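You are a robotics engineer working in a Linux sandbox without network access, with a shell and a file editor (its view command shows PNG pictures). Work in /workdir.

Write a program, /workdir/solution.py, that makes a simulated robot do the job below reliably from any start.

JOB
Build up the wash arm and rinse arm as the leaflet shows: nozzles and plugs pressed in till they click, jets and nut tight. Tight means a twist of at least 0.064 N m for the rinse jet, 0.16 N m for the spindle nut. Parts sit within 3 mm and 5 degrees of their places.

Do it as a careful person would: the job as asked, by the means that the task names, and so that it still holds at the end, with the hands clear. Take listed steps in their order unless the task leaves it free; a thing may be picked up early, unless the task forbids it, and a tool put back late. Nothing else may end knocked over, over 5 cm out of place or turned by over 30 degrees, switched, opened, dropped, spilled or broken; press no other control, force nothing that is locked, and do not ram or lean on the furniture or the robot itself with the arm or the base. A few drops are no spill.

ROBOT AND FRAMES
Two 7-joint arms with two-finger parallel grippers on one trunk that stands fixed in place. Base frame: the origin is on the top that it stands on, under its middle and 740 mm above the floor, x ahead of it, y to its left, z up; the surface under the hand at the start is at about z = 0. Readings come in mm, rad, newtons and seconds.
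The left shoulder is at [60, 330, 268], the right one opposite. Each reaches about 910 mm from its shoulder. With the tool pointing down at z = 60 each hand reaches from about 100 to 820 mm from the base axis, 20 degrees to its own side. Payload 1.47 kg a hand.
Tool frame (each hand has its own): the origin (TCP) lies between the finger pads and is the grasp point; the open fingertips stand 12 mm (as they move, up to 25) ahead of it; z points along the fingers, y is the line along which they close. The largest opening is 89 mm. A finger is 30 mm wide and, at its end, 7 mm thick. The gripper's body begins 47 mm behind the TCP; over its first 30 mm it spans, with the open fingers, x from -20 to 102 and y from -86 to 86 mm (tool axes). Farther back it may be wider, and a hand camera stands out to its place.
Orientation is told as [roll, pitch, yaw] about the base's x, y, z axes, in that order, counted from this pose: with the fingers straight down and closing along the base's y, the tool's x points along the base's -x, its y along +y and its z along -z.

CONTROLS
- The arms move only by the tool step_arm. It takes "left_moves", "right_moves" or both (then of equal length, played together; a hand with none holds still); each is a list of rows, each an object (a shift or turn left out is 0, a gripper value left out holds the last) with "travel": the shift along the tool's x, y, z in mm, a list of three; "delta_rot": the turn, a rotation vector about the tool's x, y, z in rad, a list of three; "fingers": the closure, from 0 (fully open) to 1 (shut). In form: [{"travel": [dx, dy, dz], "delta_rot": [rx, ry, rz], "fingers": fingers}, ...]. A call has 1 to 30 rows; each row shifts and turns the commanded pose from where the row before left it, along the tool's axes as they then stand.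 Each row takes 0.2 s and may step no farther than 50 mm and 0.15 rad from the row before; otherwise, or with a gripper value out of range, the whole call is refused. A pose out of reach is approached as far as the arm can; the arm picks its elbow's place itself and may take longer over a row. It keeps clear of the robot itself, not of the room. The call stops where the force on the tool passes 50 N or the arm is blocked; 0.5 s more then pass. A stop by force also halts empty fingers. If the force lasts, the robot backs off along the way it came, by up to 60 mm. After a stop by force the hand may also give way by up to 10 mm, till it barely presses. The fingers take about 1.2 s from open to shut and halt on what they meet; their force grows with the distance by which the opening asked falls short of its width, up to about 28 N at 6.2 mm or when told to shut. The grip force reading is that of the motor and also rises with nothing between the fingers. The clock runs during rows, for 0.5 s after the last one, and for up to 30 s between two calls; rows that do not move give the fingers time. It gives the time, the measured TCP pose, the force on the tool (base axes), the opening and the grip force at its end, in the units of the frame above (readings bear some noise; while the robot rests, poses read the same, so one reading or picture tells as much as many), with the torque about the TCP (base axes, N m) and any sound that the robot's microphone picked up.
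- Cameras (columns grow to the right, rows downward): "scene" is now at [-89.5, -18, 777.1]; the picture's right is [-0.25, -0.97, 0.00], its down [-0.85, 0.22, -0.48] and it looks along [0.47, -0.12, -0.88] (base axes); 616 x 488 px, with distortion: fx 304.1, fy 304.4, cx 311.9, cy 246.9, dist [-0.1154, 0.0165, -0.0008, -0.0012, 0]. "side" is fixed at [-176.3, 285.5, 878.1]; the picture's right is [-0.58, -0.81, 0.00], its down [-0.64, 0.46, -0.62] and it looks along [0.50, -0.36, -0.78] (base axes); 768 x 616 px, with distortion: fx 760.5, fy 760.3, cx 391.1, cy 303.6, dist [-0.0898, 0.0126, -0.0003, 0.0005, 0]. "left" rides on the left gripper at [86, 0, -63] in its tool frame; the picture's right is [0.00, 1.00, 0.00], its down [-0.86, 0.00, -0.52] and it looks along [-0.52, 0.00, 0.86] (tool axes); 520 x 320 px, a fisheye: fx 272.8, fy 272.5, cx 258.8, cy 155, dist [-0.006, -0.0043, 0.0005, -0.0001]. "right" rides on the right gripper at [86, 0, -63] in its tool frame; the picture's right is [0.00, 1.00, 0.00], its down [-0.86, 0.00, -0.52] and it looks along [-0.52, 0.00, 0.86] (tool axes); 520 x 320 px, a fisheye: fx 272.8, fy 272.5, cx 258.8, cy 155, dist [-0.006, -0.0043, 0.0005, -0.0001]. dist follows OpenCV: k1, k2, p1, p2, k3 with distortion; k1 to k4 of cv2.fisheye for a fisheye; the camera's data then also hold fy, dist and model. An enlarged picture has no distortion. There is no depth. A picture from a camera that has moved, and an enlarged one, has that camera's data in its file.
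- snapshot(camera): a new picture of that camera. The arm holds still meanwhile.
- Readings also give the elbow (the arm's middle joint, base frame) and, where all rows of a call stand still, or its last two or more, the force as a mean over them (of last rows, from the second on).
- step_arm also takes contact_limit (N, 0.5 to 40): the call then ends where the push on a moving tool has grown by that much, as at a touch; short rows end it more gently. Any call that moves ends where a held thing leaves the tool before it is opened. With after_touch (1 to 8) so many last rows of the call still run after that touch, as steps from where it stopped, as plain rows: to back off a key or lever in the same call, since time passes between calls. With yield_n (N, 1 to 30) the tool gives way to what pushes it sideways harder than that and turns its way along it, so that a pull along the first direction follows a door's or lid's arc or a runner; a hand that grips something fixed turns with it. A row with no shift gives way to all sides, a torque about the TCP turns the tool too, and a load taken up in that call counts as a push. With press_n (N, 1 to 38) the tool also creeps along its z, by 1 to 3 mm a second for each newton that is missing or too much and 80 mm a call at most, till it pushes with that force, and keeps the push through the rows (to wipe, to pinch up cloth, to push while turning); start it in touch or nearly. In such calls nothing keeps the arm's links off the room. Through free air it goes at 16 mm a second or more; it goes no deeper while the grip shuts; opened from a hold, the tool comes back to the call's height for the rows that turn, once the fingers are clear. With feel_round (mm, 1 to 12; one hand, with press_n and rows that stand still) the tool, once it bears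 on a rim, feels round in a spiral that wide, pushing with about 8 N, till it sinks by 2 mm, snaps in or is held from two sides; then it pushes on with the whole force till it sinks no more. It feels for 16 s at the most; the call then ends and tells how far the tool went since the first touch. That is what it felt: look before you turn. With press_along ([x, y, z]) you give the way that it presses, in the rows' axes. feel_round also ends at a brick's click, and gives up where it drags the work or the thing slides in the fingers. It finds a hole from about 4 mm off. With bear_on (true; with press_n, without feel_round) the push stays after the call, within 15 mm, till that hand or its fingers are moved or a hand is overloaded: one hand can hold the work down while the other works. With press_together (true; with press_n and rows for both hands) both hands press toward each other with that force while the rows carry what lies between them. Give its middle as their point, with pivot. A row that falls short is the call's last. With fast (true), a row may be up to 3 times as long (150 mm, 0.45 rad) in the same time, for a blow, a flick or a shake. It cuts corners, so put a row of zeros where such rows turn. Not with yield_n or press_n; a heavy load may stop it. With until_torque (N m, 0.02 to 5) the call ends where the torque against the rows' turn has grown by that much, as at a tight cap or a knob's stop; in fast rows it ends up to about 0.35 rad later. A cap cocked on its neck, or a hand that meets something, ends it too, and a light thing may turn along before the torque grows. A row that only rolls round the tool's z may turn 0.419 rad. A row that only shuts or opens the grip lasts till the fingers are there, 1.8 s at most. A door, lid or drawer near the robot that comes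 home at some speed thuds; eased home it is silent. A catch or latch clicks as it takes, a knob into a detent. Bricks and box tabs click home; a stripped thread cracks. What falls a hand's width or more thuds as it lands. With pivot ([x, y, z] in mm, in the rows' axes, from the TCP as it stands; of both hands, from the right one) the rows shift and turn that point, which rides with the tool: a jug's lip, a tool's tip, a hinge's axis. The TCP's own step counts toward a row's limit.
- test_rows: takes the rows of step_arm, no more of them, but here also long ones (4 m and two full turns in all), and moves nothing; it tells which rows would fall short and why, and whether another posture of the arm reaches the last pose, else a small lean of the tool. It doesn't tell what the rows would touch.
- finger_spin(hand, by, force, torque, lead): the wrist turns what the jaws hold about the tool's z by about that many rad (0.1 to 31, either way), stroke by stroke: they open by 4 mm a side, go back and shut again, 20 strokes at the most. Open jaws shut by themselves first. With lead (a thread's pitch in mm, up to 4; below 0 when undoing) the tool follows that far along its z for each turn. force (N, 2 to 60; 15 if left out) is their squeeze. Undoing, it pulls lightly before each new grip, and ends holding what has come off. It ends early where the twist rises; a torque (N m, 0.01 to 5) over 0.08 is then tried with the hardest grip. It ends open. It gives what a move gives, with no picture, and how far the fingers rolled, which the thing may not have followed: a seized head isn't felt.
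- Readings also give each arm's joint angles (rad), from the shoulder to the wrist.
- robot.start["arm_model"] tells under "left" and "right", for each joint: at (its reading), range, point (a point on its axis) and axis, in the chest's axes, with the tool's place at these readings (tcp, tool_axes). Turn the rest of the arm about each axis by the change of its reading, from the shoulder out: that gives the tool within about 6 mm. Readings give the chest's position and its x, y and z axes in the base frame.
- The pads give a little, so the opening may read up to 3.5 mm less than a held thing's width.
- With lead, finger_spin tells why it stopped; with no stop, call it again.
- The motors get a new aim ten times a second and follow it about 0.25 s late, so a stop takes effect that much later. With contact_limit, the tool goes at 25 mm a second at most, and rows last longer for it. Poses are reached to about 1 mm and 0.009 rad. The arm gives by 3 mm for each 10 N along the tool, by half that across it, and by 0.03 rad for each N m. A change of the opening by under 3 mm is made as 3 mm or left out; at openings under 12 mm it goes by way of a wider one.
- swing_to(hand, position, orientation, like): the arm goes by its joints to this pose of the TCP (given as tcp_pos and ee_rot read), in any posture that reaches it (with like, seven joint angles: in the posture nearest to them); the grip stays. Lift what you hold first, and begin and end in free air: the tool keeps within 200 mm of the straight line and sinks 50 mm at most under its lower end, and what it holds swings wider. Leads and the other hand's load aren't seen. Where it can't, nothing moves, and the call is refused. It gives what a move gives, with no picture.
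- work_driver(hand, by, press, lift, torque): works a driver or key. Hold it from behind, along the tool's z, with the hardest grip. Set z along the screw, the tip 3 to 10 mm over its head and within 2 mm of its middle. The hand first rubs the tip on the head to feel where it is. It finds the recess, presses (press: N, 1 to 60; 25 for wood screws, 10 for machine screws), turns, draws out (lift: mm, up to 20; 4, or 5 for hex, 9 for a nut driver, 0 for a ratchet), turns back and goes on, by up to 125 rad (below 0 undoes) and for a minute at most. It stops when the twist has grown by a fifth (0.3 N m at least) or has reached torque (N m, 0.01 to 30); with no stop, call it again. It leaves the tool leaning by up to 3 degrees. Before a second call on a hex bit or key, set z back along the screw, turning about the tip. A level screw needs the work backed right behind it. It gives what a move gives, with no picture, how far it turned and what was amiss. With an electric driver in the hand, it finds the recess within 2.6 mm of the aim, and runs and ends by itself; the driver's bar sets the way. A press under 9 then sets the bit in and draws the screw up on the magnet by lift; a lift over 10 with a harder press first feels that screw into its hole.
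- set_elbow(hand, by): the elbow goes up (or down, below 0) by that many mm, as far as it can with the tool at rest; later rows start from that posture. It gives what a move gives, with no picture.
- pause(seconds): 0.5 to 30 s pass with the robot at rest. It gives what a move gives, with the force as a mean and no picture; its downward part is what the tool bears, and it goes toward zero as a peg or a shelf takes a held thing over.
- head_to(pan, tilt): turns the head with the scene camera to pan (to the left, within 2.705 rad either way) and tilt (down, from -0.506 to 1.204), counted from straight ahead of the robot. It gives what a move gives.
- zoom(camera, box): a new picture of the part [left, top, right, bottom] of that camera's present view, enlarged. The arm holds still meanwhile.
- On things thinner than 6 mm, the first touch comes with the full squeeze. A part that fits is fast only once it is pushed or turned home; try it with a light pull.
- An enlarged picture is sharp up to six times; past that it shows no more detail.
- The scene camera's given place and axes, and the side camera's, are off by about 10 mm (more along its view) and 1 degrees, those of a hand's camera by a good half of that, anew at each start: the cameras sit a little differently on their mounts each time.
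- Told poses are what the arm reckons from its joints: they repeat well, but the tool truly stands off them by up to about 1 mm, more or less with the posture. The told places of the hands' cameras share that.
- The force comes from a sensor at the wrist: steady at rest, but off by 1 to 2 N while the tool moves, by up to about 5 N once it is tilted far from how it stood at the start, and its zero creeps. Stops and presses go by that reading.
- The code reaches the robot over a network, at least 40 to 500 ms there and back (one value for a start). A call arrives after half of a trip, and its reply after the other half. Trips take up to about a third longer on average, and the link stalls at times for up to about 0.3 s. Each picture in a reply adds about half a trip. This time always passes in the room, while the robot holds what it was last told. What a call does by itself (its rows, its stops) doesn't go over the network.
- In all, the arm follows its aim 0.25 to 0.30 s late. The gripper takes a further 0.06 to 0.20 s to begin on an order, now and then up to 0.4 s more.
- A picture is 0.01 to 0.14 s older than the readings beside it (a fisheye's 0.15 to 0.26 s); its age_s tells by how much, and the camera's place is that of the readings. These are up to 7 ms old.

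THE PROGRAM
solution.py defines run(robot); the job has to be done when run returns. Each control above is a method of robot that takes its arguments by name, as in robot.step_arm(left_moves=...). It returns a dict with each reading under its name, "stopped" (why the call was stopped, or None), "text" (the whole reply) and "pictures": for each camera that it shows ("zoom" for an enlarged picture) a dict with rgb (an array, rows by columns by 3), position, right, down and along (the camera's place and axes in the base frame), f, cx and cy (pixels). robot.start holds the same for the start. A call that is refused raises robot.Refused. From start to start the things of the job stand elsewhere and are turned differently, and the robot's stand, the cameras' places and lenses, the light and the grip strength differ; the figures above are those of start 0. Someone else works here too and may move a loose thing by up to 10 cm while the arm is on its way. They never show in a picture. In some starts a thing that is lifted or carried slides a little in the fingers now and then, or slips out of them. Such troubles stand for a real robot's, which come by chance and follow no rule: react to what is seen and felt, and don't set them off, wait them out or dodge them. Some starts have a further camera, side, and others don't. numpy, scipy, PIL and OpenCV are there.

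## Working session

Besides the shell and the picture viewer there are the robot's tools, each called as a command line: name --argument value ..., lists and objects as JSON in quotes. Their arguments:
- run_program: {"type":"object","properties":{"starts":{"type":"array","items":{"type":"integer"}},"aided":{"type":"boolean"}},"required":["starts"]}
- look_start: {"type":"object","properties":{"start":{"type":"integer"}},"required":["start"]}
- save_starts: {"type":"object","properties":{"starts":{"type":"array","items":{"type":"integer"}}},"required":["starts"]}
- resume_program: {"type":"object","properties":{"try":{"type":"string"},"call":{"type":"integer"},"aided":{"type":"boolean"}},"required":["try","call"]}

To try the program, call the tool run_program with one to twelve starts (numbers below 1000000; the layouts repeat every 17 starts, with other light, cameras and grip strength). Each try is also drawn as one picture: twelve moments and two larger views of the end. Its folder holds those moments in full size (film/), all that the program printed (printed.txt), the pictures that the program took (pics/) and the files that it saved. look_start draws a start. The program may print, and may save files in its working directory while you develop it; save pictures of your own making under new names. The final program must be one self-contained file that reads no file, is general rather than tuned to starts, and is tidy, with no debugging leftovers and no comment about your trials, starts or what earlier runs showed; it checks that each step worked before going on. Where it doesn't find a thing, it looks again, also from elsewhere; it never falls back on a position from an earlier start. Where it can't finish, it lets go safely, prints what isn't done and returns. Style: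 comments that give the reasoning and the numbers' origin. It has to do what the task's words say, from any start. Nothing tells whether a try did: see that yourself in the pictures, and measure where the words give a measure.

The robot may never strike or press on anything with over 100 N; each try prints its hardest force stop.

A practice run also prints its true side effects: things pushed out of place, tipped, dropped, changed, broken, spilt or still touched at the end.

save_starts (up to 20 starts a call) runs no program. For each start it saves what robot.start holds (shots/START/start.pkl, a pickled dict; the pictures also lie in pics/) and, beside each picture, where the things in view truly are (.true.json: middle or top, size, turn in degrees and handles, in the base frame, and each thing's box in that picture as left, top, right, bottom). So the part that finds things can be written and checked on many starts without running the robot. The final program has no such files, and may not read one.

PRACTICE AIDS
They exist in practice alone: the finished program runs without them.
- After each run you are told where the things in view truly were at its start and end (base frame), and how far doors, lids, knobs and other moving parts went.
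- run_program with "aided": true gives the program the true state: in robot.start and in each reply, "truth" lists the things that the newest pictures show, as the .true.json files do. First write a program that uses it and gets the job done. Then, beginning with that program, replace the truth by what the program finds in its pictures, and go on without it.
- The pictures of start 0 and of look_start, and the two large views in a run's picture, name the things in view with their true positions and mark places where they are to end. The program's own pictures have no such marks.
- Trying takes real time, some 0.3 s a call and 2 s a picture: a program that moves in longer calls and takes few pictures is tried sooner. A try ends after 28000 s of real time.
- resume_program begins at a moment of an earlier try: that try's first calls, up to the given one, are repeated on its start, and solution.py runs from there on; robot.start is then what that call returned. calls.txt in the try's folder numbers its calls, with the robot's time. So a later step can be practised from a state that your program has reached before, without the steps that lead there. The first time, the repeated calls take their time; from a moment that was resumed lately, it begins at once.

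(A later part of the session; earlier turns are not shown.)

```bash
cd /workdir && cat src/30_bench.py src/70_grasps.py
```

```text
# ---------------------------------------------------------------- the bench

MAT_TOP, RACK_TOP, SOCKET_FLOOR = 8.0, 20.0, 10.0       # a part in a rack's hole sits with its lower end at the last
CLUTTER_TOP = 44.0      # no loose part stands higher than this

# What is fixed, in the frame of the mat (origin on the table under its middle), measured in calibrated pictures.
MAT = Solid([-170, -340, 0], [170, 340, MAT_TOP])
RACKS = {"left": Solid([-80, 176, MAT_TOP], [70, 320, RACK_TOP]), "right": Solid([-80, -322, MAT_TOP], [15, -230, RACK_TOP])}
RESTS = [Solid([x - 31, y - 5, MAT_TOP], [x + 31, y + 5, 16]) for x, y in ((-130, 20), (-130, -180), (122, 218), (122, -18))]
TABLE = Solid([-900, -1500, -100], [900, 900, 0])
SURROUNDINGS = [
    Solid([-1500, 600, -100], [900, 900, 2000]),                                    # the wall on the left
    Solid([420, -1500, -100], [900, 900, 2000]),                                    # the wall ahead
    Solid([0, -225, -5], [200, 225, 315], Pose([188, 0, 0], about_y(0.52))),        # the leaflet on its stand
    Solid([-400, -1500, 0], [300, -630, 400])]                                      # the next work place
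# The head's mast between the arms, in the base frame: the plate that sticks out ahead, the foot, the pole and the head.
MAST = [Solid([-160, -28, 106], [81, 28, 124]), cylinder(52, 0, 106), Solid([-220, -50, 0], [25, 50, 760]),
        Solid([-260, -110, 700], [-20, 110, 950])]


# ---------------------------------------------------------------- planning grasps

# The tool's pitches at which a part is put down. Below -60 and above 34 degrees the hand's body meets the table.
PITCHES = (0, -15, 15, -30, 30, 34, -40, -48, -56, -60)
PAD_SPOTS = np.stack(np.meshgrid(np.arange(-14, 14.1, 0.5), [0], np.arange(-20, 4, 0.5)), -1).reshape(-1, 3)
PAD_GAP = 0.6       # between the pads' corners and the table
WASH_ZONE, RINSE_ZONE = np.array([72, 245]), np.array([200, 80])        # where the fitted arms bar the way to the table
NEAREST_SPOT = 170      # nearer to the robot, its own arms hide the table from the head


class Way:
    """How a part is to be gripped and put down. The fingers take it by a `band`, or by its two ends where that is
    None. It is put down with the tool at `pitch` and its axis at `tilt` from upright. On its seat the pads end
    `pad_gap` above the band's lower edge; else the table is the limit."""

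    def __init__(self, kind, band, pitch, tilt=0, pad_gap=None):
        self.pitch, self.tilt, self.by_ends = pitch, tilt, band is None
        ends = kind.points[:, 2]
        middle, half, self.width = band or ((ends.min() + ends.max()) / 2, 4.0, float(np.ptp(ends)))
        self.middle = middle * UP
        self.line = half * (UP if self.by_ends else self.axes(0)[2])        # of contact, in the tool frame
        self.room = half - pad_gap if pad_gap else rest_on(kind, about_y(np.radians(tilt)), [0, 0], 0)(self.middle)[2] - PAD_GAP
        self.cost = 0.01 * abs(pitch) + 0.5 * (band != kind.bands[0])
        self.rolls = (0, 1.7, 3.4) if pad_gap and kind in (JET, NUT) else (0,)     # a thread is begun with half a turn

    def axes(self, spin):
        """The tool's axes in the part's frame."""
        return aim(spin, 0, self.tilt) if self.by_ends else aim(spin, self.pitch + self.tilt)

    def grasp(self, part, spin, opening, *limits):
        """The grasp that has the line of contact well inside the pads, or None where too little of it is on them.
        Each of the limits is a direction in the tool frame, and how far the pads may stand out that way from the line's middle."""
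        tip = tip_depth(self.width)
        spots = PAD_SPOTS + [0, 0, tip]
        for way, room in limits + ((-aim(0, self.pitch)[2], self.room),):
            reach = max(np.abs(way[:2]) @ [FINGER_HALF, gape / 2 + 7] + way[2] * tip_depth(gape) for gape in (self.width, opening))
            spots = spots[spots @ way >= reach - room]
        points = spots[:, None] + np.linspace(-1, 1, 9)[:, None] * self.line
        inside = np.minimum(FINGER_HALF - np.abs(points[..., 0]), tip - points[..., 2])
        covered = ramp(inside, 0, 3).mean(1)
        worth = covered + 0.02 * np.minimum(inside[:, 4], 9) - 0.002 * np.abs(spots[:, 0])
        if not len(spots) or covered[worth.argmax()] < 0.38:
            return None
        axes = self.axes(spin)
        return Grasp(part, Pose(self.middle - axes @ spots[worth.argmax()], axes), self, opening, self.cost + 2 * (1.2 - worth.max()))


class Grasp:
    """`hold` is the tool's pose in the part's frame. The fingers come to it with an `opening`."""

    def __init__(self, part, hold, way, opening, cost):
        self.part, self.hold, self.way, self.opening, self.cost = part, hold, way, opening, cost
        self.width, self.axes, self.hand = way.width, hold.R, None      # the axes stay as planned if the part slides

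    def tool(self):
        return self.part.pose * self.hold

    def at(self, goal):
        """The poses that the tool takes up with the part in its goal."""
        return [goal * self.hold * Pose([0, 0, 0], about_z(roll)) for roll in self.way.rolls]

    def approach(self):
        """The pose from which the pads go down along the part's sides."""
        tool = self.tool()
        return tool + 22 * unit(UP - (UP @ tool.y) * tool.y)

    def load(self):
        balls = self.part.kind.balls
        return np.c_[self.hold.local(balls[:, :3]), balls[:, 3]]

    def has_room(self, tool, solids, tall):
        """Whether the hand, open or shut, clears the solids at a pose, and the tall ones on its way up from there."""
        skin = tool(hand_skin(self.opening))
        return (apart(skin, solids, 0.3) and apart(tool(hand_skin(self.width)), solids, 0.3)
                and apart(skin + np.arange(12, 110, 12)[:, None, None] * UP, tall, 0.5))


class Planner:
    """Finds how a part can be taken and where it can be put down. Nothing moves."""

    def __init__(self, rig, scene):
        self.rig, self.scene = rig, scene
        self.comfort = np.inf       # the most that a posture may cost
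        self.whim = 0.0             # chance is added to the costs when a step is tried again, so that it goes another way

    def posture_cost(self, space, poses):
        cost = space.entry(poses, self.rig.joints(space.hand))[1]
        return cost + self.whim * self.rig.rng.random() if cost < self.comfort else np.inf

    def pinned(self, part, without):
        """Whether an arm lies on the part or hangs over it."""
        bars = [solid for bar in self.scene.loose + self.scene.built if bar.kind in ARMS and bar not in without
                and bar.heights()[1] > part.heights()[1] for solid in bar.solids()]
        skin = np.concatenate([solid.skin(4) for solid in part.solids()])
        return not apart(skin + np.arange(6, 130, 8)[:, None, None] * UP, bars, -2.5)

    def grasps(self, part, ways, without=()):
        """The grasps that the things round a part leave room for, the most upright first."""
        if self.pinned(part, without):
            return
        solids, tall = self.scene.obstacles(part, *without), self.scene.tall(part, *without)
        level_spin = np.degrees(heading(part.pose.R.T @ np.cross(UP, part.pose.z))) + 90
        options = []
        for way in ways:
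            for k, spin in enumerate((0, 180) if part.kind in ARMS else level_spin + np.arange(0, 360, 15)):
                tool = part.pose.R @ way.axes(spin)
                lean, roll = np.degrees([np.arccos(np.clip(-tool[2, 2], -1, 1)), np.arcsin(min(abs(tool[2, 1]), 1))])
                if lean < 67 and roll < 32:
                    options.append((0.01 * lean + 0.025 * roll + 0.05 * (k % 2), way, spin))
        for cost, way, spin in sorted(options, key=lambda option: option[0] + option[1].cost):
            if grasp := self.fitting(part, way, spin, solids, tall):
                grasp.cost += cost
                yield grasp

    def fitting(self, part, way, spin, solids, tall):
        """The deepest grasp that there is room for; the last one tried leaves a finger on the mat's edge."""
        down = -(part.pose.R @ way.axes(spin))[2]
        height = part.pose(way.middle)[2] - max(part.heights()[0], self.scene.floor(part.pose.p)) - PAD_GAP
        for lift in (0, 2, 4, 6, MAT_TOP):
            for spare in (12, 6):
                grasp = way.grasp(part, spin, way.width + spare, (down, height - lift))
                if (grasp and grasp.has_room(grasp.tool(), solids, tall) and apart(grasp.approach()(hand_skin(grasp.opening)), solids, 1)
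                        and all(apart(grasp.hold(hand_skin(gape)), part.kind.solids, 0.2) for gape in (way.width + 1, grasp.opening))):
                    grasp.cost += 0.06 * (12 - spare)
                    return grasp
        return None

    def reachable(self, hand, grasps):
        """Those of the grasps that the arm can make, with a view of the part from above; the best of each dozen first."""
        while batch := list(islice(grasps, 12)):
            for grasp in batch:
                space = self.rig.space(hand, hand_balls(grasp.opening), alone=True)
                hover, target = space.above(grasp.approach()), grasp.tool()([0, 0, 20])
                grasp.hand = hand
                grasp.cost += 0.5 * self.posture_cost(space, [hover, grasp.approach(), grasp.tool()])
                grasp.cost += 2 * (not apart(np.linspace(target, hover(CAMERA_AT), 30), self.scene.tall(grasp.part), 8))
            yield from sorted((grasp for grasp in batch if grasp.cost < np.inf), key=lambda grasp: grasp.cost)

    def placings(self, grasp, goals, alone=True):
        """Those of a part's goal poses that the hand can put it in, the best first."""
        space = self.rig.space(grasp.hand, np.r_[hand_balls(grasp.width), grasp.load()], alone)
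        solids, tall = self.scene.obstacles(grasp.part), self.scene.tall(grasp.part)
        if not alone:
            other = OTHER[grasp.hand]
            solids += [s.moved(self.rig.pose(other)).grown(8) for s in finger_solids(self.rig.opening(other)) + BODY_SOLIDS]
        costs = [self.posture_cost(space, [space.above(goal * grasp.hold), *grasp.at(goal)])
                 if grasp.has_room(goal * grasp.hold, solids, tall) else np.inf for goal in goals]
        return [goals[i] for i in np.argsort(costs) if costs[i] < np.inf]

    def still_fits(self, grasp, goal):
        """Whether the hand can go straight on to within 3 mm of a goal, now that the part has slid in it."""
        tool, hand = goal * grasp.hold + 3 * UP, grasp.hand
        return (grasp.has_room(tool, self.scene.obstacles(grasp.part), self.scene.tall(grasp.part))
                and self.rig.space(hand).line(self.rig.joints(hand), [tool + 30 * UP, tool]) is not None)

    def ways_to(self, seat):
        """The ways of putting a part on its seat that the spindle and the other parts leave room for."""
        kind, ways = seat.kind, []
        solids, tall = self.scene.obstacles(seat.part, *self.scene.loose), self.scene.tall(seat.part, *self.scene.loose)
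        for pitch in (0,) if seat.base.kind in ARMS or kind is NUT else PITCHES:
            way = Way(kind, kind.bands[0], pitch, pad_gap=seat.pad_gap)
            grasp = way.grasp(None, 0, kind.width + 12)
            if grasp and any(grasp.has_room(goal * grasp.hold, solids, tall) for goal in seat.goals()):
                ways.append(way)
        return ways

    @staticmethod
    def ways_aside(part, upright):
        """A part that stands on its head is let go 20 degrees short of lying, and tips the rest of the way itself;
        that leaves room for a better grip."""
        kind = part.kind
        if upright:
            return [Way(kind, band, pitch) for band in kind.bands for pitch in PITCHES]
        if len(kind.bands) == 1:
            return []
        lying = 110 if part.tilt() > 135 else 90
        return ([Way(kind, band, pitch, tilt) for band in kind.bands for pitch in PITCHES for tilt in (lying, -lying)]
                + [Way(kind, None, 0, tilt) for tilt in (90, -90)])

    def to_seat(self, part, seat, without=()):
        """A grasp with which the part can be put on its seat as it lies, or None."""
        ways = self.ways_to(seat)
        for hand in seat.hands(self.scene.hands_for(part.pose.p)):
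            failed = []
            for grasp in self.reachable(hand, (g for g in self.grasps(part, ways, without) if g.way not in failed)):
                if grasp.way not in failed:
                    if self.placings(grasp, seat.goals()):
                        return grasp
                    failed.append(grasp.way)
        return None

    def spots(self, part, wish):
        """Free, level places for a part, near `wish` and outside the arms' zones, the best first, each with a heading."""
        scene, kind = self.scene, part.kind
        grid = np.stack(np.meshgrid(np.arange(-230, 161, 15), np.arange(-450, 451, 15), [0]), -1).reshape(-1, 3)
        places = scene.eyes.bench(grid)
        solids = [solid for solid in scene.obstacles(part) if solid not in scene.fixtures[-2:]]
        found = []
        for yaw in np.arange(6) * np.pi / 6 if kind in ARMS else [0]:
            balls = places[:, None] + kind.balls[:, :3] @ about_z(yaw).T
            floors = scene.floor(balls[:, :, None] + (kind.balls[0, 3] + 6) * np.array([toward(k * np.pi / 3) for k in range(6)]))
            balls[..., 2] = floors.max((1, 2))[:, None] + 6
            room = np.min([solid.distance(balls) for solid in solids], 0).min(1) - kind.balls[0, 3]
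            offset = np.abs(scene.manifold.pose.local(balls)[..., :2])
            barred = (offset < WASH_ZONE).all(-1) | (offset < RINSE_ZONE).all(-1) & (kind in (JET, TOP_WASHER, NUT))
            cost = norm(level(places - wish)) / 350 - np.minimum(room, 45) / 25 + 0.5 * (floors[:, 0, 0] != MAT_TOP)
            usable = (np.ptp(floors, axis=(1, 2)) == 0) & (floors[:, 0, 0] <= MAT_TOP) & (room > 10) & ~barred.any(1)
            usable &= (balls[..., 0] > NEAREST_SPOT).all(1)
            found += [(cost[i], places[i] + floors[i, 0, 0] * UP, yaw) for i in np.flatnonzero(usable & (norm(level(places - part.pose.p)) > 40))]
        kept = []
        for _, place, yaw in sorted(found, key=lambda entry: entry[0]):
            if all(norm(place - other) > 45 for other, _ in kept):
                kept.append((place, yaw))
                yield kept[-1]

    def put_aside(self, grasp, wish, useful):
        """A pose at a free spot that the hand can put the part in and that is `useful`, or None."""
        kind, way = grasp.part.kind, grasp.way
        for place, along in islice(self.spots(grasp.part, wish), 10):
            yaws = np.degrees(along) + np.array([0, 180]) if kind in ARMS else range(0, 360, 30)
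            goals = [rest_on(kind, aim(yaw, way.pitch) @ grasp.axes.T, place, place[2]) for yaw in yaws]
            for goal in self.placings(grasp, goals)[:4 if way.tilt else 1]:
                if useful(Part(kind, goal, close=True)):
                    return goal
        return None

    def to_spot(self, part, upright, wish, useful, without=()):
        """A grasp and a goal pose that bring the part to a free spot, upright or on its side; or None."""
        for hand in self.scene.hands_for(part.pose.p):
            failed = []
            for grasp in self.reachable(hand, (g for g in self.grasps(part, self.ways_aside(part, upright), without) if g.way not in failed)):
                if grasp.way not in failed:
                    if goal := self.put_aside(grasp, wish, useful):
                        return grasp, goal
                    failed.append(grasp.way)
                if len(failed) == 3:
                    break
        return None

    def can_take(self, part, ways, hands, *without):
        return any(next(self.reachable(hand, islice(self.grasps(part, ways, without), 12)), None) for hand in hands)

    def better_place(self, part, wish, useful, without=()):
        """The next move toward having the part upright at a `useful` spot. Where it can't be stood up from where
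        it lies, or only with the arm twisted up, it is first laid down where it can."""
        def can_stand(laid):
            axes = shortest_turn(laid.pose.z, level(laid.pose.z)) @ laid.pose.R
            laid.pose = rest_on(laid.kind, axes, laid.pose.p, laid.heights()[0])
            return self.can_take(laid, self.ways_aside(laid, True), self.scene.hands_for(laid.pose.p), part)

        for self.comfort in (4.0, np.inf):
            if plan := self.to_spot(part, True, wish, useful, without) or self.to_spot(part, False, part.pose.p, can_stand, without):
                break
        self.comfort = np.inf
        return plan

    def on_bar(self, hand, bar, reach):
        """Grasps on a fitted arm, `reach` along it from the spindle, with the pads 14 mm down its sides."""
        kind = bar.kind
        band = kind.face - 7, 7, round(2 * float(np.interp(abs(reach), *kind.half_widths.T)), 1)
        solids, tall = self.scene.obstacles(bar), self.scene.tall(bar, *bar.carried)
        grasps = []
        for spin in (0, 180):
            for pitch in (0, -20, 20):
                grasp = Way(kind, band, pitch, pad_gap=0.1).grasp(bar, spin, band[2] + 20)
                grasp.hold += [reach, 0, 0]
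                # Its camera, which stands far out, is best turned away from the other hand.
                grasp.cost += 0.8 * (grasp.hold.x[0] * reach < 0)
                if grasp.has_room(grasp.tool(), solids, tall):
                    grasps.append(grasp)
        return self.reachable(hand, iter(grasps))
```

```bash
cd /workdir && cat src/75_handling.py
```

```text
# ---------------------------------------------------------------- handling

SPINDLE_TOP, SHOULDER_TOP = 146.4, 132.4        # the spindle is 8 mm thick between these heights, and 12 mm below
PITCH_OF_THREAD = 1.25                          # M8


class Hands:
    """Takes, carries and fits parts, and checks each of these steps."""

    def __init__(self, rig, eyes, scene, planner):
        self.rig, self.eyes, self.scene, self.planner = rig, eyes, scene, planner
        self.grip = dict.fromkeys(HANDS)        # the grasp that each hand has shut on
        self.zero = dict.fromkeys(HANDS)        # what its force sensor read when it last stood free at its present tilt
        self.level_at = 0.0                     # the height at which the hand that holds a fitted arm keeps it level

    def confirm(self, hand, part, firmness, target=None, least=0.45):
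        """Looks at a part from where the hand is, and gives its pose."""
        picture = self.eyes.shoot(hand, part.pose.p if target is None else target, min(part.kind.radius, 60) + 16)
        pose, share = self.scene.refit([picture], part, firmness)
        if share < least:
            part.close = False
            raise Trouble(f"the {part.kind.name} isn't where it should be")
        return pose

    def take(self, grasp):
        """Shuts a hand on a part, after a last look from just above it."""
        rig, hand, part = self.rig, grasp.hand, grasp.part
        print('take', hand, part, 'lean', np.degrees(angle_between(grasp.tool().z, -UP)).round(), (grasp.way.pitch, round(grasp.way.tilt), grasp.width), 'spot', grasp.hold.local(grasp.way.middle), grasp.opening, round(grasp.cost, 2))  #DEV
        rig.fingers(hand, grasp.opening)
        rig.go(hand, rig.space(hand).above(grasp.approach()), grasp.approach(), grasp.tool())
        if part in self.scene.bars():   # on the spindle it lies level but may have swung; the two arms' reckonings differ a little
            firmness = upright(0.8, 0.05)
        else:                           # one picture can't tell height from distance, so the height is kept
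            firmness = stiffness([2, 2, 0.05], [0.005, 0.005, 0.05])
        part.move(self.confirm(hand, part, firmness, grasp.tool()([0, 0, 20])))
        self.zero[hand] = rig.force(hand)

        tool, approach = grasp.tool(), grasp.approach()
        down = unit(tool.p - approach.p)
        # The arm's reckoning may be 1 mm off; where the pads have to go right down to the table, they feel for it.
        to_table = not apart(tool(hand_skin(grasp.opening)), self.scene.fixtures, PAD_GAP + 0.8)
        touched = rig.move(hand, [approach], 5, contact_limit=8)
        if not touched:
            rig.settle(hand, approach)
            touched = rig.feel(hand, down, 22 + 2.5 * to_table, [22], step=2)
        short = (tool.p - rig.pose(hand).p) @ down
        if touched and short > 2:
            part.close = False
            raise Trouble(f"the fingers met something beside the {part.kind.name}")
        rig.settle(hand, tool + down * -(short + 0.5) * touched)
        print('  touched', touched, to_table, round(short, 2), rig.pose(hand).p - tool.p)  #DEV
        self.grip[hand] = grasp
        # Rubber goes oval in a full grip, and the seal has to stay round to pass over its boss.
        rig.fingers(hand, grasp.width - 5 if part.kind is SEAL else 0)
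        rig.rest(hand, 1)
        print('  grip', rig.opening(hand), grasp.width, rig.state[hand + '_gripper_force'], rig.force(hand))  #DEV
        if not -7 < rig.opening(hand) - grasp.width < 2:
            part.close = False
            raise Trouble(f"the fingers didn't shut on the {part.kind.name}")

    def back_out(self, hand):
        across = self.rig.pose(hand).y
        self.rig.shift(hand, unit(UP - (UP @ across) * across) * 20, 5)
        self.rig.rise(hand)

    def let_go(self, hand):
        grasp, self.grip[hand], self.rig.load[hand] = self.grip[hand], None, NO_BALLS
        self.rig.fingers(hand, grasp.opening)
        self.back_out(hand)

    def pick(self, grasp):
        rig, hand, part = self.rig, grasp.hand, grasp.part
        rig.park(OTHER[hand])
        self.take(grasp)
        self.scene.loose.remove(part)
        skin = np.concatenate([solid.skin(4) for solid in part.solids()])
        for other in self.scene.loose:      # what leaned on it will now lie differently
            other.close &= apart(skin, other.solids(), 1.5)
        rig.load[hand] = grasp.load()
        rig.shift(hand, UP * 14, 3)
        rig.rise(hand)

    def held(self, grasp):
        """The part where the hand now holds it."""
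        return Part(grasp.part.kind, self.rig.pose(grasp.hand) * grasp.hold.inverse(), close=True)

    def carry(self, grasp, goal, aside=0.0):
        """Brings a part over its goal. There, or shifted `aside`, it is looked at, as it may have slid or turned
        between the pads. Gives the picture."""
        rig, hand, kind = self.rig, grasp.hand, grasp.part.kind
        hover = rig.space(hand).above(goal * grasp.hold)
        rig.go(hand, hover + aside, hover, *grasp.at(goal), step=25 if kind in ARMS else 45)
        if rig.opening(hand) < grasp.width - 7:
            raise Dropped(f"the {kind.name} has left the fingers")
        tool, start = rig.pose(hand), self.held(grasp).pose
        picture = self.eyes.shoot(hand, start.p - 12 * UP - aside / 2, min(kind.radius, 50) + 32)
        views, self.zero[hand] = [(picture, picture.hidden)], rig.force(hand)
        pose, share, _ = fit(views, kind.features, start, stiffness([0.7, 0.2, 0.7], [0.003, 0.03, 0.003], tool.R), (3, 2, 1.2, 0.8))
        print('  in hand', (pose.p - start.p) @ tool.R, np.degrees(turn_of(pose.R @ start.R.T)) @ tool.R, round(share, 2), 'w', rig.opening(hand), 'pic', picture.index)  #DEV
        LOG[picture.index]['held'] = (kind.name, start.p, start.R)  #DEV
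        if share < (0.5 if kind is SEAL else 0.75):     # the squeezed seal never fits well
            firmness = stiffness([3, 0.2, 3], [0.003, 0.15, 0.003], tool.R)
            fits = [fit(views, kind.features, start.turned(turn(tool.y * angle), start.p) + -drop * UP, firmness, (4, 3, 2, 1.2, 0.8))
                    for angle in (0, -0.2, 0.2) for drop in np.arange(-3, 2 * kind.band + 4, 3)]
            slid = max(fits, key=lambda entry: entry[1])
            print('  slid?', (slid[0].p - start.p) @ tool.R, np.degrees(turn_of(slid[0].R @ start.R.T)) @ tool.R, round(slid[1], 2))  #DEV
            if slid[1] > share + 0.15:
                pose, share, _ = slid
        if share > 0.55 and (norm(pose.p - start.p) > (3.5 if kind is SEAL else 1.8) or norm(turn_of(pose.R @ start.R.T)) > 0.035):
            grasp.hold = pose.inverse() * tool
            rig.load[hand] = grasp.load()
            if not self.planner.still_fits(grasp, goal):
                raise Trouble(f"the {kind.name} has slid in the fingers")
        return picture

    def height(self, grasp, goal):
        return self.rig.pose(grasp.hand).p[2] - (goal * grasp.hold).p[2]

    def lower(self, grasp, goal, to, wary=(), limit=3.0):
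        """Lowers a part till it is `to` mm above its goal, or touches. Gives whether it touched."""
        height = self.height(grasp, goal)
        touched = height > to + 0.5 and self.rig.feel(grasp.hand, -UP, height - to, [height - at for at in wary], limit=limit)
        print('  lower', round(height, 1), '->', round(to, 1), touched, self.rig.pose(grasp.hand).p - (goal * grasp.hold).p, self.push(grasp.hand))  #DEV
        return touched

    def come_over(self, grasp, goal, height):
        """Lowers a part to some height straight above its goal. Gives whether it touched on the way."""
        def aim_down():
            self.rig.settle(grasp.hand, goal * grasp.hold + self.height(grasp, goal) * UP)

        aim_down()
        if self.lower(grasp, goal, height):
            return True
        aim_down()
        return False

    def put_down(self, grasp, goal):
        part = grasp.part
        print('put down at', goal.p)  #DEV
        self.carry(grasp, goal)
        if not self.come_over(grasp, goal, 8):
            self.lower(grasp, goal, -6, [3, -3])
        part.pose, part.close = goal, not grasp.way.tilt        # one that lies may roll
        self.scene.loose.append(part)
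        self.let_go(grasp.hand)
        if part.close:
            part.pose = self.confirm(grasp.hand, part, stiffness([2, 2, 0.05], [0.005, 0.005, 0.1]))

    def relocate(self, grasp, goal):
        self.pick(grasp)
        self.put_down(grasp, goal)

    def steady(self, hand, bar, reach, axes):
        """Holds a fitted arm by one end, as it would see-saw under 2 N, and swings it into line with some axes."""
        grasp = next(self.planner.on_bar(hand, bar, reach), None)
        if not grasp:
            raise NoWay(f"the {hand} hand can't hold the {bar.kind.name}")
        self.take(grasp)
        swing, start = wrap(heading(axes[:, 0]) - heading(bar.pose.x)), self.rig.pose(hand)
        print('  swivel', np.degrees(swing))  #DEV
        arc = [start.turned(about_z(a), bar.pose.p) for a in np.linspace(0, swing, 2 + int(abs(swing) / 0.04))]
        if abs(swing) > 0.012 and self.rig.move(hand, arc[1:], 14, contact_limit=15):
            raise Trouble(f"the {bar.kind.name} doesn't turn freely")
        bar.move(Pose([*self.scene.manifold.pose.p[:2], bar.pose.p[2]], axes))
        self.scene.update_work()
        self.level_at = self.rig.pose(hand).p[2]

    def push(self, hand):
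        return self.rig.force(hand) - self.zero[hand]

    def bear(self, hand, force):
        """Sets the push on a held part to so many newtons, straight down, so that a chamfer can lead it sideways.
        A hand that holds the arm's far end takes up its share of the lever, and keeps the arm level."""
        rig, holder = self.rig, OTHER[hand]
        change = force * UP - self.push(hand)
        changes = {hand: (change, 0)}
        if self.grip[holder]:       # the arm tips about its washer's edge; a part that slides builds up 0.7 of the force
            near, far = (abs(self.grip[holder].part.pose.local(rig.pose(h).p)[0]) for h in (hand, holder))
            lever = 0.7 * (near - 20) / (far + 20)
            changes[holder] = lever * change[2] * UP - level(self.push(holder)), (self.level_at - rig.pose(holder).p[2]) * UP
        rig.nudge(changes)
        print('   bear', round(force, 1), rig.pose(hand).p, self.push(hand), *([round(rig.pose(holder).p[2] - self.level_at, 1), self.push(holder)] if self.grip[holder] else []))  #DEV

    def ease(self, hand, most, done=lambda: False):
        """Pushes harder by 4 N a step, up to `most`, till it is `done`. Gives whether it came to that."""
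        at_most = 0
        for _ in range(30):
            push = self.push(hand)[2]
            at_most += push > most - 2
            if done() or at_most == 3:
                break
            self.bear(hand, min(max(push, 0) + 4, most))
        return done()

    def relax(self, hand):
        for _ in range(4):
            if norm(self.push(hand)) < 2.5 and not (self.grip[OTHER[hand]] and abs(self.push(OTHER[hand])[2]) > 3):
                break
            self.bear(hand, 0)

    def is_fast(self, hand):
        """Tries a held part with a light pull. Lifting the rinse arm by it takes only a good newton."""
        self.relax(hand)
        self.rig.nudge({hand: (np.zeros(3), 4 * UP)})
        fast = self.push(hand)[2] < -1
        print('   pull', self.push(hand), fast)  #DEV
        self.rig.nudge({hand: (np.zeros(3), -4 * UP)})
        return fast

    def work_down(self, grasp, goal, to, wary=()):
        """Lowers a part on the spindle till it is `to` mm above its seat, and eases it past the edges that it catches on.
        The most is asked of the bush: its chamfer may have to push the wash arm's hub aside, which takes about 10 N."""
        for _ in range(25):
            if not self.lower(grasp, goal, to, wary, limit=4.5):        # rubbing along the spindle reads up to 4 N
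                return
            past = max(self.height(grasp, goal) - 3, to + 0.5)
            freed = self.ease(grasp.hand, 20 if grasp.part.kind is BUSH else 10, lambda: self.height(grasp, goal) < past)
            self.relax(grasp.hand)
            if not freed:
                break
        raise Trouble(f"the {grasp.part.kind.name} doesn't go down the spindle")

    def centre(self, grasp, thickness):
        """Touches the spindle with a part's bore from four sides, and goes to the middle of that."""
        rig, hand, kind = self.rig, grasp.hand, grasp.part.kind
        middle, play = rig.pose(hand), kind.bore - thickness
        across = unit(level(middle.y))
        for way in (across, np.cross(UP, across)):
            for limit in (2.0, 3.5):        # the force reads 1 to 2 N off in motion, so a touch that comes early is false
                ends = []
                for side in (1, -1):
                    if not rig.feel(hand, side * way, play + 7, step=1, limit=limit):
                        raise Trouble(f"the {kind.name} isn't round the spindle")
                    ends.append((rig.pose(hand).p - middle.p) @ way)
                print('  centre', np.round(ends, 2))  #DEV
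                if ends[0] - ends[1] > 0.72 * play:
                    break
            middle = middle + np.mean(ends) * way
            rig.settle(hand, middle)

    def thread(self, grasp, goal):
        """Lowers a part over the spindle on to its seat. Where it ends up it has a millimetre of play or less, finer
        than the cameras tell; so it is first centred by touch, at a height where it has more."""
        kind = grasp.part.kind
        top, shoulder = np.array([SPINDLE_TOP, SHOULDER_TOP]) + kind.middle - goal.p[2]
        height, thickness, steps = {SEAL: (20, 12, [9]), WASH_ARM: (6, 12, []), BUSH: (top - 7, 8, [shoulder, 20])
                                    }.get(kind, (top - 7, 8, [shoulder]))
        if self.height(grasp, goal) < height:       # it was taken where it had stuck
            self.rig.shift(grasp.hand, (height - self.height(grasp, goal)) * UP, 4)
        self.come_over(grasp, goal, top + 6)
        self.work_down(grasp, goal, height, [top])
        self.centre(grasp, thickness)
        self.scene.manifold.blend(Pose(level(self.held(grasp).pose.p), self.scene.manifold.pose.R))
        self.work_down(grasp, goal, 4.5, steps)
        self.lower(grasp, goal, -5, [3, -3])

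    def enter(self, grasp, goal, rim, inside, force):
        """Leads a part's stem into its hole. At `rim` above the seat it would stand beside it, at `inside` it is in."""
        def height():
            return self.height(grasp, goal)

        if not self.come_over(grasp, goal, rim + 5):
            self.lower(grasp, goal, 0, [rim, inside])
        self.ease(grasp.hand, force, lambda: height() < inside - 2)
        if height() > (rim + inside) / 2:
            self.find_hole(grasp.hand)
            self.bear(grasp.hand, force)
            print('   after', (self.rig.pose(grasp.hand).p - (goal * grasp.hold).p), self.push(grasp.hand))  #DEV

    def find_hole(self, hand):
        self.relax(hand)
        reply = self.rig.call("step_arm", **{hand + "_moves": [STILL] * 2}, press_n=8, feel_round=4)
        print('  feel_round', [l for l in reply['text'].splitlines() if not l.startswith(('left_', 'right_', 'chest', 'head pan', 'time_s')) and 'joints allow' not in l])  #DEV

    def press_in(self, grasp, goal):
        """Presses a nozzle or plug into the wash arm till it clicks. Its stem is 10 mm long."""
        rig, hand = self.rig, grasp.hand

        def clicked():
            return "snap" in rig.heard

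        rig.heard = ""
        self.enter(grasp, goal, 10, 6.5, 10)
        self.ease(hand, 42, lambda: clicked() or self.height(grasp, goal) < -2.5)
        self.relax(hand)
        if not clicked() and self.height(grasp, goal) < 7:      # the pads slip at about 25 N, so the shut fingertips go on
            rig.fingers(hand, grasp.opening)
            rig.shift(hand, 30 * UP, 5)
            rig.fingers(hand, 0)
            if rig.feel(hand, -UP, 24, step=1.5):
                self.ease(hand, 42, clicked)
                self.relax(hand)
        if not clicked():
            raise Trouble(f"the {grasp.part.kind.name} didn't click")

    def screw_in(self, grasp, goal, rim, thread, torque):
        """Sets a jet or the nut on its thread, which begins `thread` mm above its seat, and turns it tight. It first
        gets half a turn under a light push, so that it stands by itself when finger_spin opens the jaws."""
        rig, hand, kind = self.rig, grasp.hand, grasp.part.kind
        self.enter(grasp, goal, rim, thread + 0.5, 5)
        rows = rig.roll_room(hand, np.pi)
        rig.play(hand, rows + [STILL] * 2, until_torque=torque)
        print('   rolled', len(rows), rig.pose(hand).p, self.push(hand), rig.joints(hand))  #DEV
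        if not self.is_fast(hand):
            raise Trouble(f"the {kind.name} didn't catch its thread")
        turned, whole = len(rows) * ROLL_STEP, 2 * np.pi * thread / PITCH_OF_THREAD
        while turned < whole + 6 * np.pi:
            reply = rig.call("finger_spin", hand=hand, by=24, force=15, torque=torque, lead=PITCH_OF_THREAD)
            turned += reply["fingers rolled"]
            print('   spin', reply["fingers rolled"], reply.get('strokes'), (rig.pose(hand).p - (goal * grasp.hold).p), 'of', whole, turned)  #DEV
            if reply["stopped"]:
                break
        if "rose to the torque" not in (reply["stopped"] or ""):
            raise Trouble(f"the {kind.name} didn't come tight")
        if turned < whole - 2 * np.pi:
            rig.call("finger_spin", hand=hand, by=-min(whole + 2 * np.pi, 31), force=30, lead=-PITCH_OF_THREAD)
            raise Trouble(f"the {kind.name} came tight too early")
```

```bash
cd /workdir && cat src/80_job.py src/90_main.py
```

```text
# ---------------------------------------------------------------- the job

HOLD_AT = {WASH_ARM: 178, RINSE_ARM: 102}       # the wash arm is held at its end, the rinse arm between its jets


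class Seat:
    """Where a part belongs: on the manifold's axis with its lower end at `height`, or in the arm's hole at `reach`."""

    def __init__(self, scene, kind, height, bar=None, reach=0.0):
        self.scene, self.kind, self.height, self.bar, self.reach = scene, kind, height, bar, reach
        self.pad_gap = 3.0 if bar else 1.5                  # a part that is pressed in may slide a little in the pads
        self.hold_at = -np.sign(reach) * (135 if abs(reach) == 70 else HOLD_AT.get(bar, 0))     # keeps the hands apart
        self.fastens = bool(bar) or kind is NUT             # a ring or an arm need only lie there
        self.part, self.done = None, False                  # a part may lie on it without being home

    @property
    def base(self):
        return next(part for part in self.scene.built if part.kind is self.bar) if self.bar else self.scene.manifold

    def pose(self):
        if self.bar:
            return self.base.pose * Pose([self.reach, 0, self.kind.middle + self.height])
        return Pose(level(self.base.pose.p) + UP * (self.height + self.kind.middle), self.scene.home(self.kind))

    def goals(self):
        return [self.pose() * Pose([0, 0, 0], about_z(a)) for a in np.radians(range(0, 360, 180 if self.kind in ARMS else 30))]

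    def hands(self, nearer_first):
        """Each hand fills the wash arm's holes on its own side, while the other holds the other end."""
        return [HANDS[self.reach < 0]] if self.bar is WASH_ARM else nearer_first

    def takes(self, held):
        """Whether a part is so far into its hole that it may be fast there, or so far down the spindle that it can be left."""
        offset = held.pose.p - self.pose().p
        return norm(level(offset)) < 8 and offset[2] < (10 if self.fastens else 25)

    def put(self, part, pose):
        """Notes that a part now lies on it."""
        self.clear()
        self.part, part.pose, part.close = part, pose, True
        self.base.carried.append(part)
        self.scene.built.append(part)
        self.scene.update_work()

    def clear(self):
        if self.part:
            self.base.carried.remove(self.part)
            self.scene.built.remove(self.part)
        self.part = None

    def look(self):
        """Finds out whether a part lies on it, or has stopped short of it: in the hole, or on a step of the spindle."""
        self.clear()
        pose = self.pose()
        steps = (0, 4, 8) if self.bar else {0, 8, 20 * (self.kind is BUSH), max(SHOULDER_TOP - self.height, 0)}
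        pictures = self.scene.views(pose.p + max(steps) / 2 * UP, min(self.kind.radius, 80) + 20 + max(steps) / 2, 200, self.base)
        views, firmness = [(picture, picture.hidden) for picture in pictures], stiffness([3, 3, 3], [0.1, 0.1, 0.3])
        found = max((Part(self.kind, *fit_widely(views, self.kind.features, pose + step * UP, firmness, (5, 3, 2, 1.2, 0.8)))
                     for step in steps), key=lambda part: part.share)
        print('  on seat?', found.pose.p - pose.p, found, self.kind in ARMS or max(coloured(*view, found) for view in views), 'pic', pictures[0].index)  #DEV
        if found.share > 0.55 and (self.kind in ARMS or max(coloured(*view, found) for view in views) > 0.3):
            self.put(found, found.pose)
            # The wash arm's bore is wide, as the bush goes into it; so it still has to be centred.
            self.done = not self.fastens and self.kind is not WASH_ARM and found.pose.p[2] - pose.p[2] < 1.5 and found.tilt() < 4
        return bool(self.part)

    def __str__(self):
        return self.kind.name + (f" at {self.reach:+.0f} mm" if self.bar else "")


class Job:
    def __init__(self, robot):
        self.rig = Rig(robot)
        self.eyes = Eyes(self.rig)
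        self.scene = scene = Scene(self.rig, self.eyes)
        self.planner = Planner(self.rig, scene)
        self.hands = Hands(self.rig, self.eyes, scene, self.planner)
        # The leaflet's order. Heights on the spindle add up the parts' own; in the arms they count from the hub's middle.
        # The inner jets come first, so that the hand that holds the arm is never near the one that turns.
        self.seats = ([Seat(scene, kind, height) for kind, height in ((SEAL, 39), (THRUST, 48), (WASH_ARM, 56), (BUSH, 60))]
                      + [Seat(scene, NOZZLE, -3, WASH_ARM, reach) for reach in (60, 100, 140, -60, -100, -140)]
                      + [Seat(scene, PLUG, -3, WASH_ARM, reach) for reach in (-180, 180)]
                      + [Seat(scene, SPACER, 91), Seat(scene, RINSE_ARM, 107)]
                      + [Seat(scene, JET, -1.3, RINSE_ARM, reach) for reach in (70, -70, 135, -135)]
                      + [Seat(scene, TOP_WASHER, 125), Seat(scene, NUT, 134.3)])

    def set_up(self):
        self.eyes.find_bench()
        for hand in HANDS:
            self.rig.park(hand)
        self.eyes.calibrate()
        self.scene.fixtures = [solid.moved(self.eyes.bench) for solid in (*RACKS.values(), *RESTS, MAT, TABLE)]
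        self.scene.survey()

    def candidates(self, kind, seat):
        """The loose parts of a kind, the handiest first."""
        def cost(part):
            room = min([norm(part.pose.p - other.pose.p) for other in self.scene.loose if other is not part] + [60])
            return (part.tilt() > 30) - 0.5 * part.close - room / 60 - 2 * min(part.share, 0.6) + norm(part.pose.p - seat.pose().p) / 600

        return sorted((part for part in self.scene.loose if part.kind is kind), key=cost)

    def blocker(self, part, plan):
        """The first thing to move so that `plan`, told which parts to disregard, finds a way."""
        skin = np.concatenate([solid.skin(8) for solid in part.solids()])
        others = [other for other in self.scene.loose if other is not part and not apart(skin, other.solids(), 110)]
        others.sort(key=lambda other: min(solid.distance(skin).min() for solid in other.solids()))
        return next((others[count] for count in range(min(len(others), 4)) if plan(others[:count + 1])), None)

    def improve(self, part, wish, useful=lambda part: True, depth=2):
        """One step toward having a part upright at a free and useful spot. Gives whether there was one to take."""
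        if not part.close:
            try:
                self.scene.measure(part)
                return True
            except NoWay:
                pass
        elif plan := self.planner.better_place(part, wish, useful):
            self.hands.relocate(*plan)
            return True
        other = depth and self.blocker(part, lambda without: self.planner.better_place(part, wish, useful, without))
        print('blocker of', part, ':', other)  #DEV
        return bool(other) and self.improve(other, other.pose.p, depth=depth - 1)

    def turn_bar(self, bar, axes):
        """Turns a fitted arm about the spindle by one of its ends, the one nearer to the robot first."""
        for side in sorted((1, -1), key=lambda side: side * (bar.pose.x[0] + axes[0, 0])):
            reach = side * HOLD_AT[bar.kind]
            for hand in self.scene.hands_for(bar.pose([reach, 0, 0])):
                if next(self.planner.on_bar(hand, bar, reach), None):
                    self.rig.park(OTHER[hand])
                    self.hands.steady(hand, bar, reach, axes)
                    self.hands.let_go(hand)
                    return True
        return False

    def uncover(self, part):
        """Turns a fitted arm away from a part that has come to lie under it or close beside it."""
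        for bar in self.scene.bars():
            along, across, _ = bar.pose.local(part.pose.p)
            if abs(across) < 60 and abs(along) < bar.kind.radius + 60:
                return self.turn_bar(bar, about_z(-0.6 * np.sign(along * across)) @ bar.pose.R)
        return False

    def fetch(self, seat):
        """A grasp with which a part can go on the seat. Parts are sought, measured, stood up and moved as that needs."""
        ways, search = self.planner.ways_to(seat), self.scene.search(seat.kind)
        for _ in range(20):
            candidates = self.candidates(seat.kind, seat)
            for part in candidates:
                def useful(moved):
                    return self.planner.can_take(moved, ways, seat.hands(self.scene.hands_for(moved.pose.p)), part)

                if part.close and (grasp := self.planner.to_seat(part, seat)):
                    return grasp
                if self.improve(part, (part.pose.p + seat.pose().p) / 2, useful):
                    break
            else:
                if not any(self.uncover(part) for part in candidates) and not next(search, False):
                    break
        raise Trouble(f"no {seat.kind.name} is to be had")

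    def clear_under(self, zone):
        """Moves the parts that an arm would hang over."""
        stuck = []
        for _ in range(30):
            under = [part for part in self.scene.loose if part.kind in SMALL_KINDS and part not in stuck
                     and (np.abs(self.scene.manifold.pose.local(part.pose.p)[:2]) < zone - 4).all()]
            if not under:
                return
            if not self.improve(under[0], under[0].pose.p):
                stuck.append(under[0])

    def bring(self, seat):
        """Brings a part over its seat. Gives the grasp and the part's goal."""
        rig, scene, hands = self.rig, self.scene, self.hands
        if seat.kind in ARMS:
            self.clear_under(WASH_ZONE if seat.kind is WASH_ARM else RINSE_ZONE)
        grasp = self.fetch(seat)
        hands.pick(grasp)
        if seat.bar:
            try:        # the part waits low where it is, unless the hand is then in the other's way
                hands.steady(OTHER[grasp.hand], seat.base, seat.hold_at, scene.home(seat.bar))
            except NoWay:
                if hands.grip[OTHER[grasp.hand]]:
                    raise
                rig.park(grasp.hand)
                hands.steady(OTHER[grasp.hand], seat.base, seat.hold_at, scene.home(seat.bar))
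        goals = self.planner.placings(grasp, seat.goals(), alone=False)
        if not goals:
            raise NoWay(f"the {grasp.hand} hand doesn't reach the seat")
        # The seat is measured again by the hand that will fit the part, as the two arms' reckonings differ.
        # A spray arm would hide the manifold from straight above.
        goal, base = goals[0], seat.base
        aside = 45 * goal.y * np.sign(goal.y @ (SHOULDER[grasp.hand] - goal.p)) * (seat.kind in ARMS)
        picture = hands.carry(grasp, goal, aside)
        pose, share = scene.refit([picture], base, upright(1.5, 0.01), held=[hands.held(grasp)])
        if share > 0.45:    # the manifold is known by touch, and little of it shows here, so this finding counts half
            goal = pose * base.pose.inverse() * goal if seat.bar else goal + (pose.p - base.pose.p) / 2
        elif share > 0 and not seat.bar:
            raise Trouble("the manifold isn't where it was")
        return grasp, goal

    def take_in_place(self, seat):
        """Takes hold of a part that lies on its seat without being home. Gives the grasp and the part's goal."""
        grasp = self.planner.to_seat(seat.part, seat)
        if not grasp:
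            raise NoWay(f"neither hand can take the {seat.kind.name} where it is")
        if seat.bar:
            self.rig.park(grasp.hand)
            self.hands.steady(OTHER[grasp.hand], seat.base, seat.hold_at, self.scene.home(seat.bar))
        else:
            self.rig.park(OTHER[grasp.hand])
        self.hands.take(grasp)
        pose, home = seat.part.pose, seat.pose()
        place = [*pose.p[:2], home.p[2]] if seat.fastens else home.p
        return grasp, home if seat.kind in ARMS else Pose(place, shortest_turn(pose.z, UP) @ pose.R)

    def mount(self, seat):
        hands, kind = self.hands, seat.kind
        grasp, goal = self.take_in_place(seat) if seat.part else self.bring(seat)
        if seat.bar is WASH_ARM:
            hands.press_in(grasp, goal)
        elif kind is JET:       # both are turned to about twice the twist that counts as tight
            hands.screw_in(grasp, goal, 7.6, 3.7, 0.14)
        elif kind is NUT:
            hands.screw_in(grasp, goal, 12.1, 7.5, 0.3)
        else:
            hands.thread(grasp, goal)
        seat.put(grasp.part, seat.pose() if kind in ARMS else Pose(seat.pose().p, goal.R))
        seat.done = seat.fastens        # the click or the twist has told
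        hands.let_go(grasp.hand)
        if seat.bar:
            hands.let_go(OTHER[grasp.hand])
        elif not seat.done:
            lies = hands.confirm(grasp.hand, seat.part, stiffness([1, 1, 1], 0.03), least=0.35)
            if lies.p[2] - seat.pose().p[2] > 3 or angle_between(lies.z, UP) > np.radians(5):
                raise Trouble(f"the {kind.name} isn't right down")
            seat.done = True

    def line_up(self):
        """Turning the nut may take the arms along, so at the end they are brought back into line."""
        for _ in range(3):
            self.scene.survey()
            off = [bar for bar in self.scene.bars() if angle_between(bar.pose.x, self.scene.home(bar.kind)[:, 0]) > np.radians(2.5)]
            if not off:
                return
            for bar in off[::-1]:
                self.turn_bar(bar, self.scene.home(bar.kind))
        raise Trouble("the arms don't stay in line")

    def free_hands(self, seat, dropped):
        """Lets go of what is fitted or stuck, and puts a carried part down."""
        rig, scene, hands = self.rig, self.scene, self.hands
        carried = None
        for hand in sorted(HANDS, key=lambda h: bool(hands.grip[h] and hands.grip[h].part in scene.bars())):
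            grasp = hands.grip[hand]
            if not grasp:
                hands.back_out(hand)
            elif (dropped or grasp.part in scene.loose + scene.built or abs(rig.opening(hand) - grasp.width) > 7
                  or seat and seat.takes(hands.held(grasp)) and (not seat.fastens or hands.is_fast(hand))):
                hands.let_go(hand)
            else:
                carried = grasp
                rig.rise(hand)
        if carried:
            rig.park(OTHER[carried.hand])
            hands.put_down(carried, self.planner.put_aside(carried, carried.part.pose.p, bool) or carried.part.pose)

    def recover(self, seat, trouble):
        """Frees the hands and finds out how things stand."""
        if seat:
            self.scene.manifold.close = False       # it stands loose, and may have been dragged
        for _ in range(4):
            try:
                self.free_hands(seat, isinstance(trouble, Dropped))
                if self.scene.fixtures:
                    self.scene.survey()
                if seat and not seat.done and seat.look():
                    self.scene.survey()     # the head took it for a loose part
                return
            except Trouble as another:
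                print('  in recovery:', repr(another))  #DEV
                trouble = another

    def persist(self, step, seat=None, attempts=8):
        """Does a step, and after trouble tries it again. Gives whether it worked."""
        for attempt in range(attempts):
            self.planner.whim = 1.5 * (attempt > 1)
            try:
                step(seat) if seat else step()
                return True
            except Trouble as trouble:
                print(f"{seat or step.__name__}: {trouble}")
                print('TROUBLE', seat, repr(trouble), ckpt(self, f't{CALLS[0]}'))  #DEV
                self.recover(seat, trouble)
                if seat and seat.done:
                    return True
        return False

    def run(self):
        if self.persist(self.set_up, attempts=3):
            for seat in self.seats:
                print('=====', seat, 't', round(self.rig.state['time_s']), 'real', round(time.time() - T0), 'cpu', round(time.process_time()), ckpt(self, CALLS[0]))  #DEV
                if not self.persist(self.mount, seat):
                    break
        left = [str(seat) for seat in self.seats if not seat.done]
        if not left and not self.persist(self.line_up, attempts=3):
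            left = ["lining up the arms"]
        print("Not done: " + ", ".join(left) if left else "The wash arm and the rinse arm are built up.")


def run(robot):
    Job(robot).run()
```

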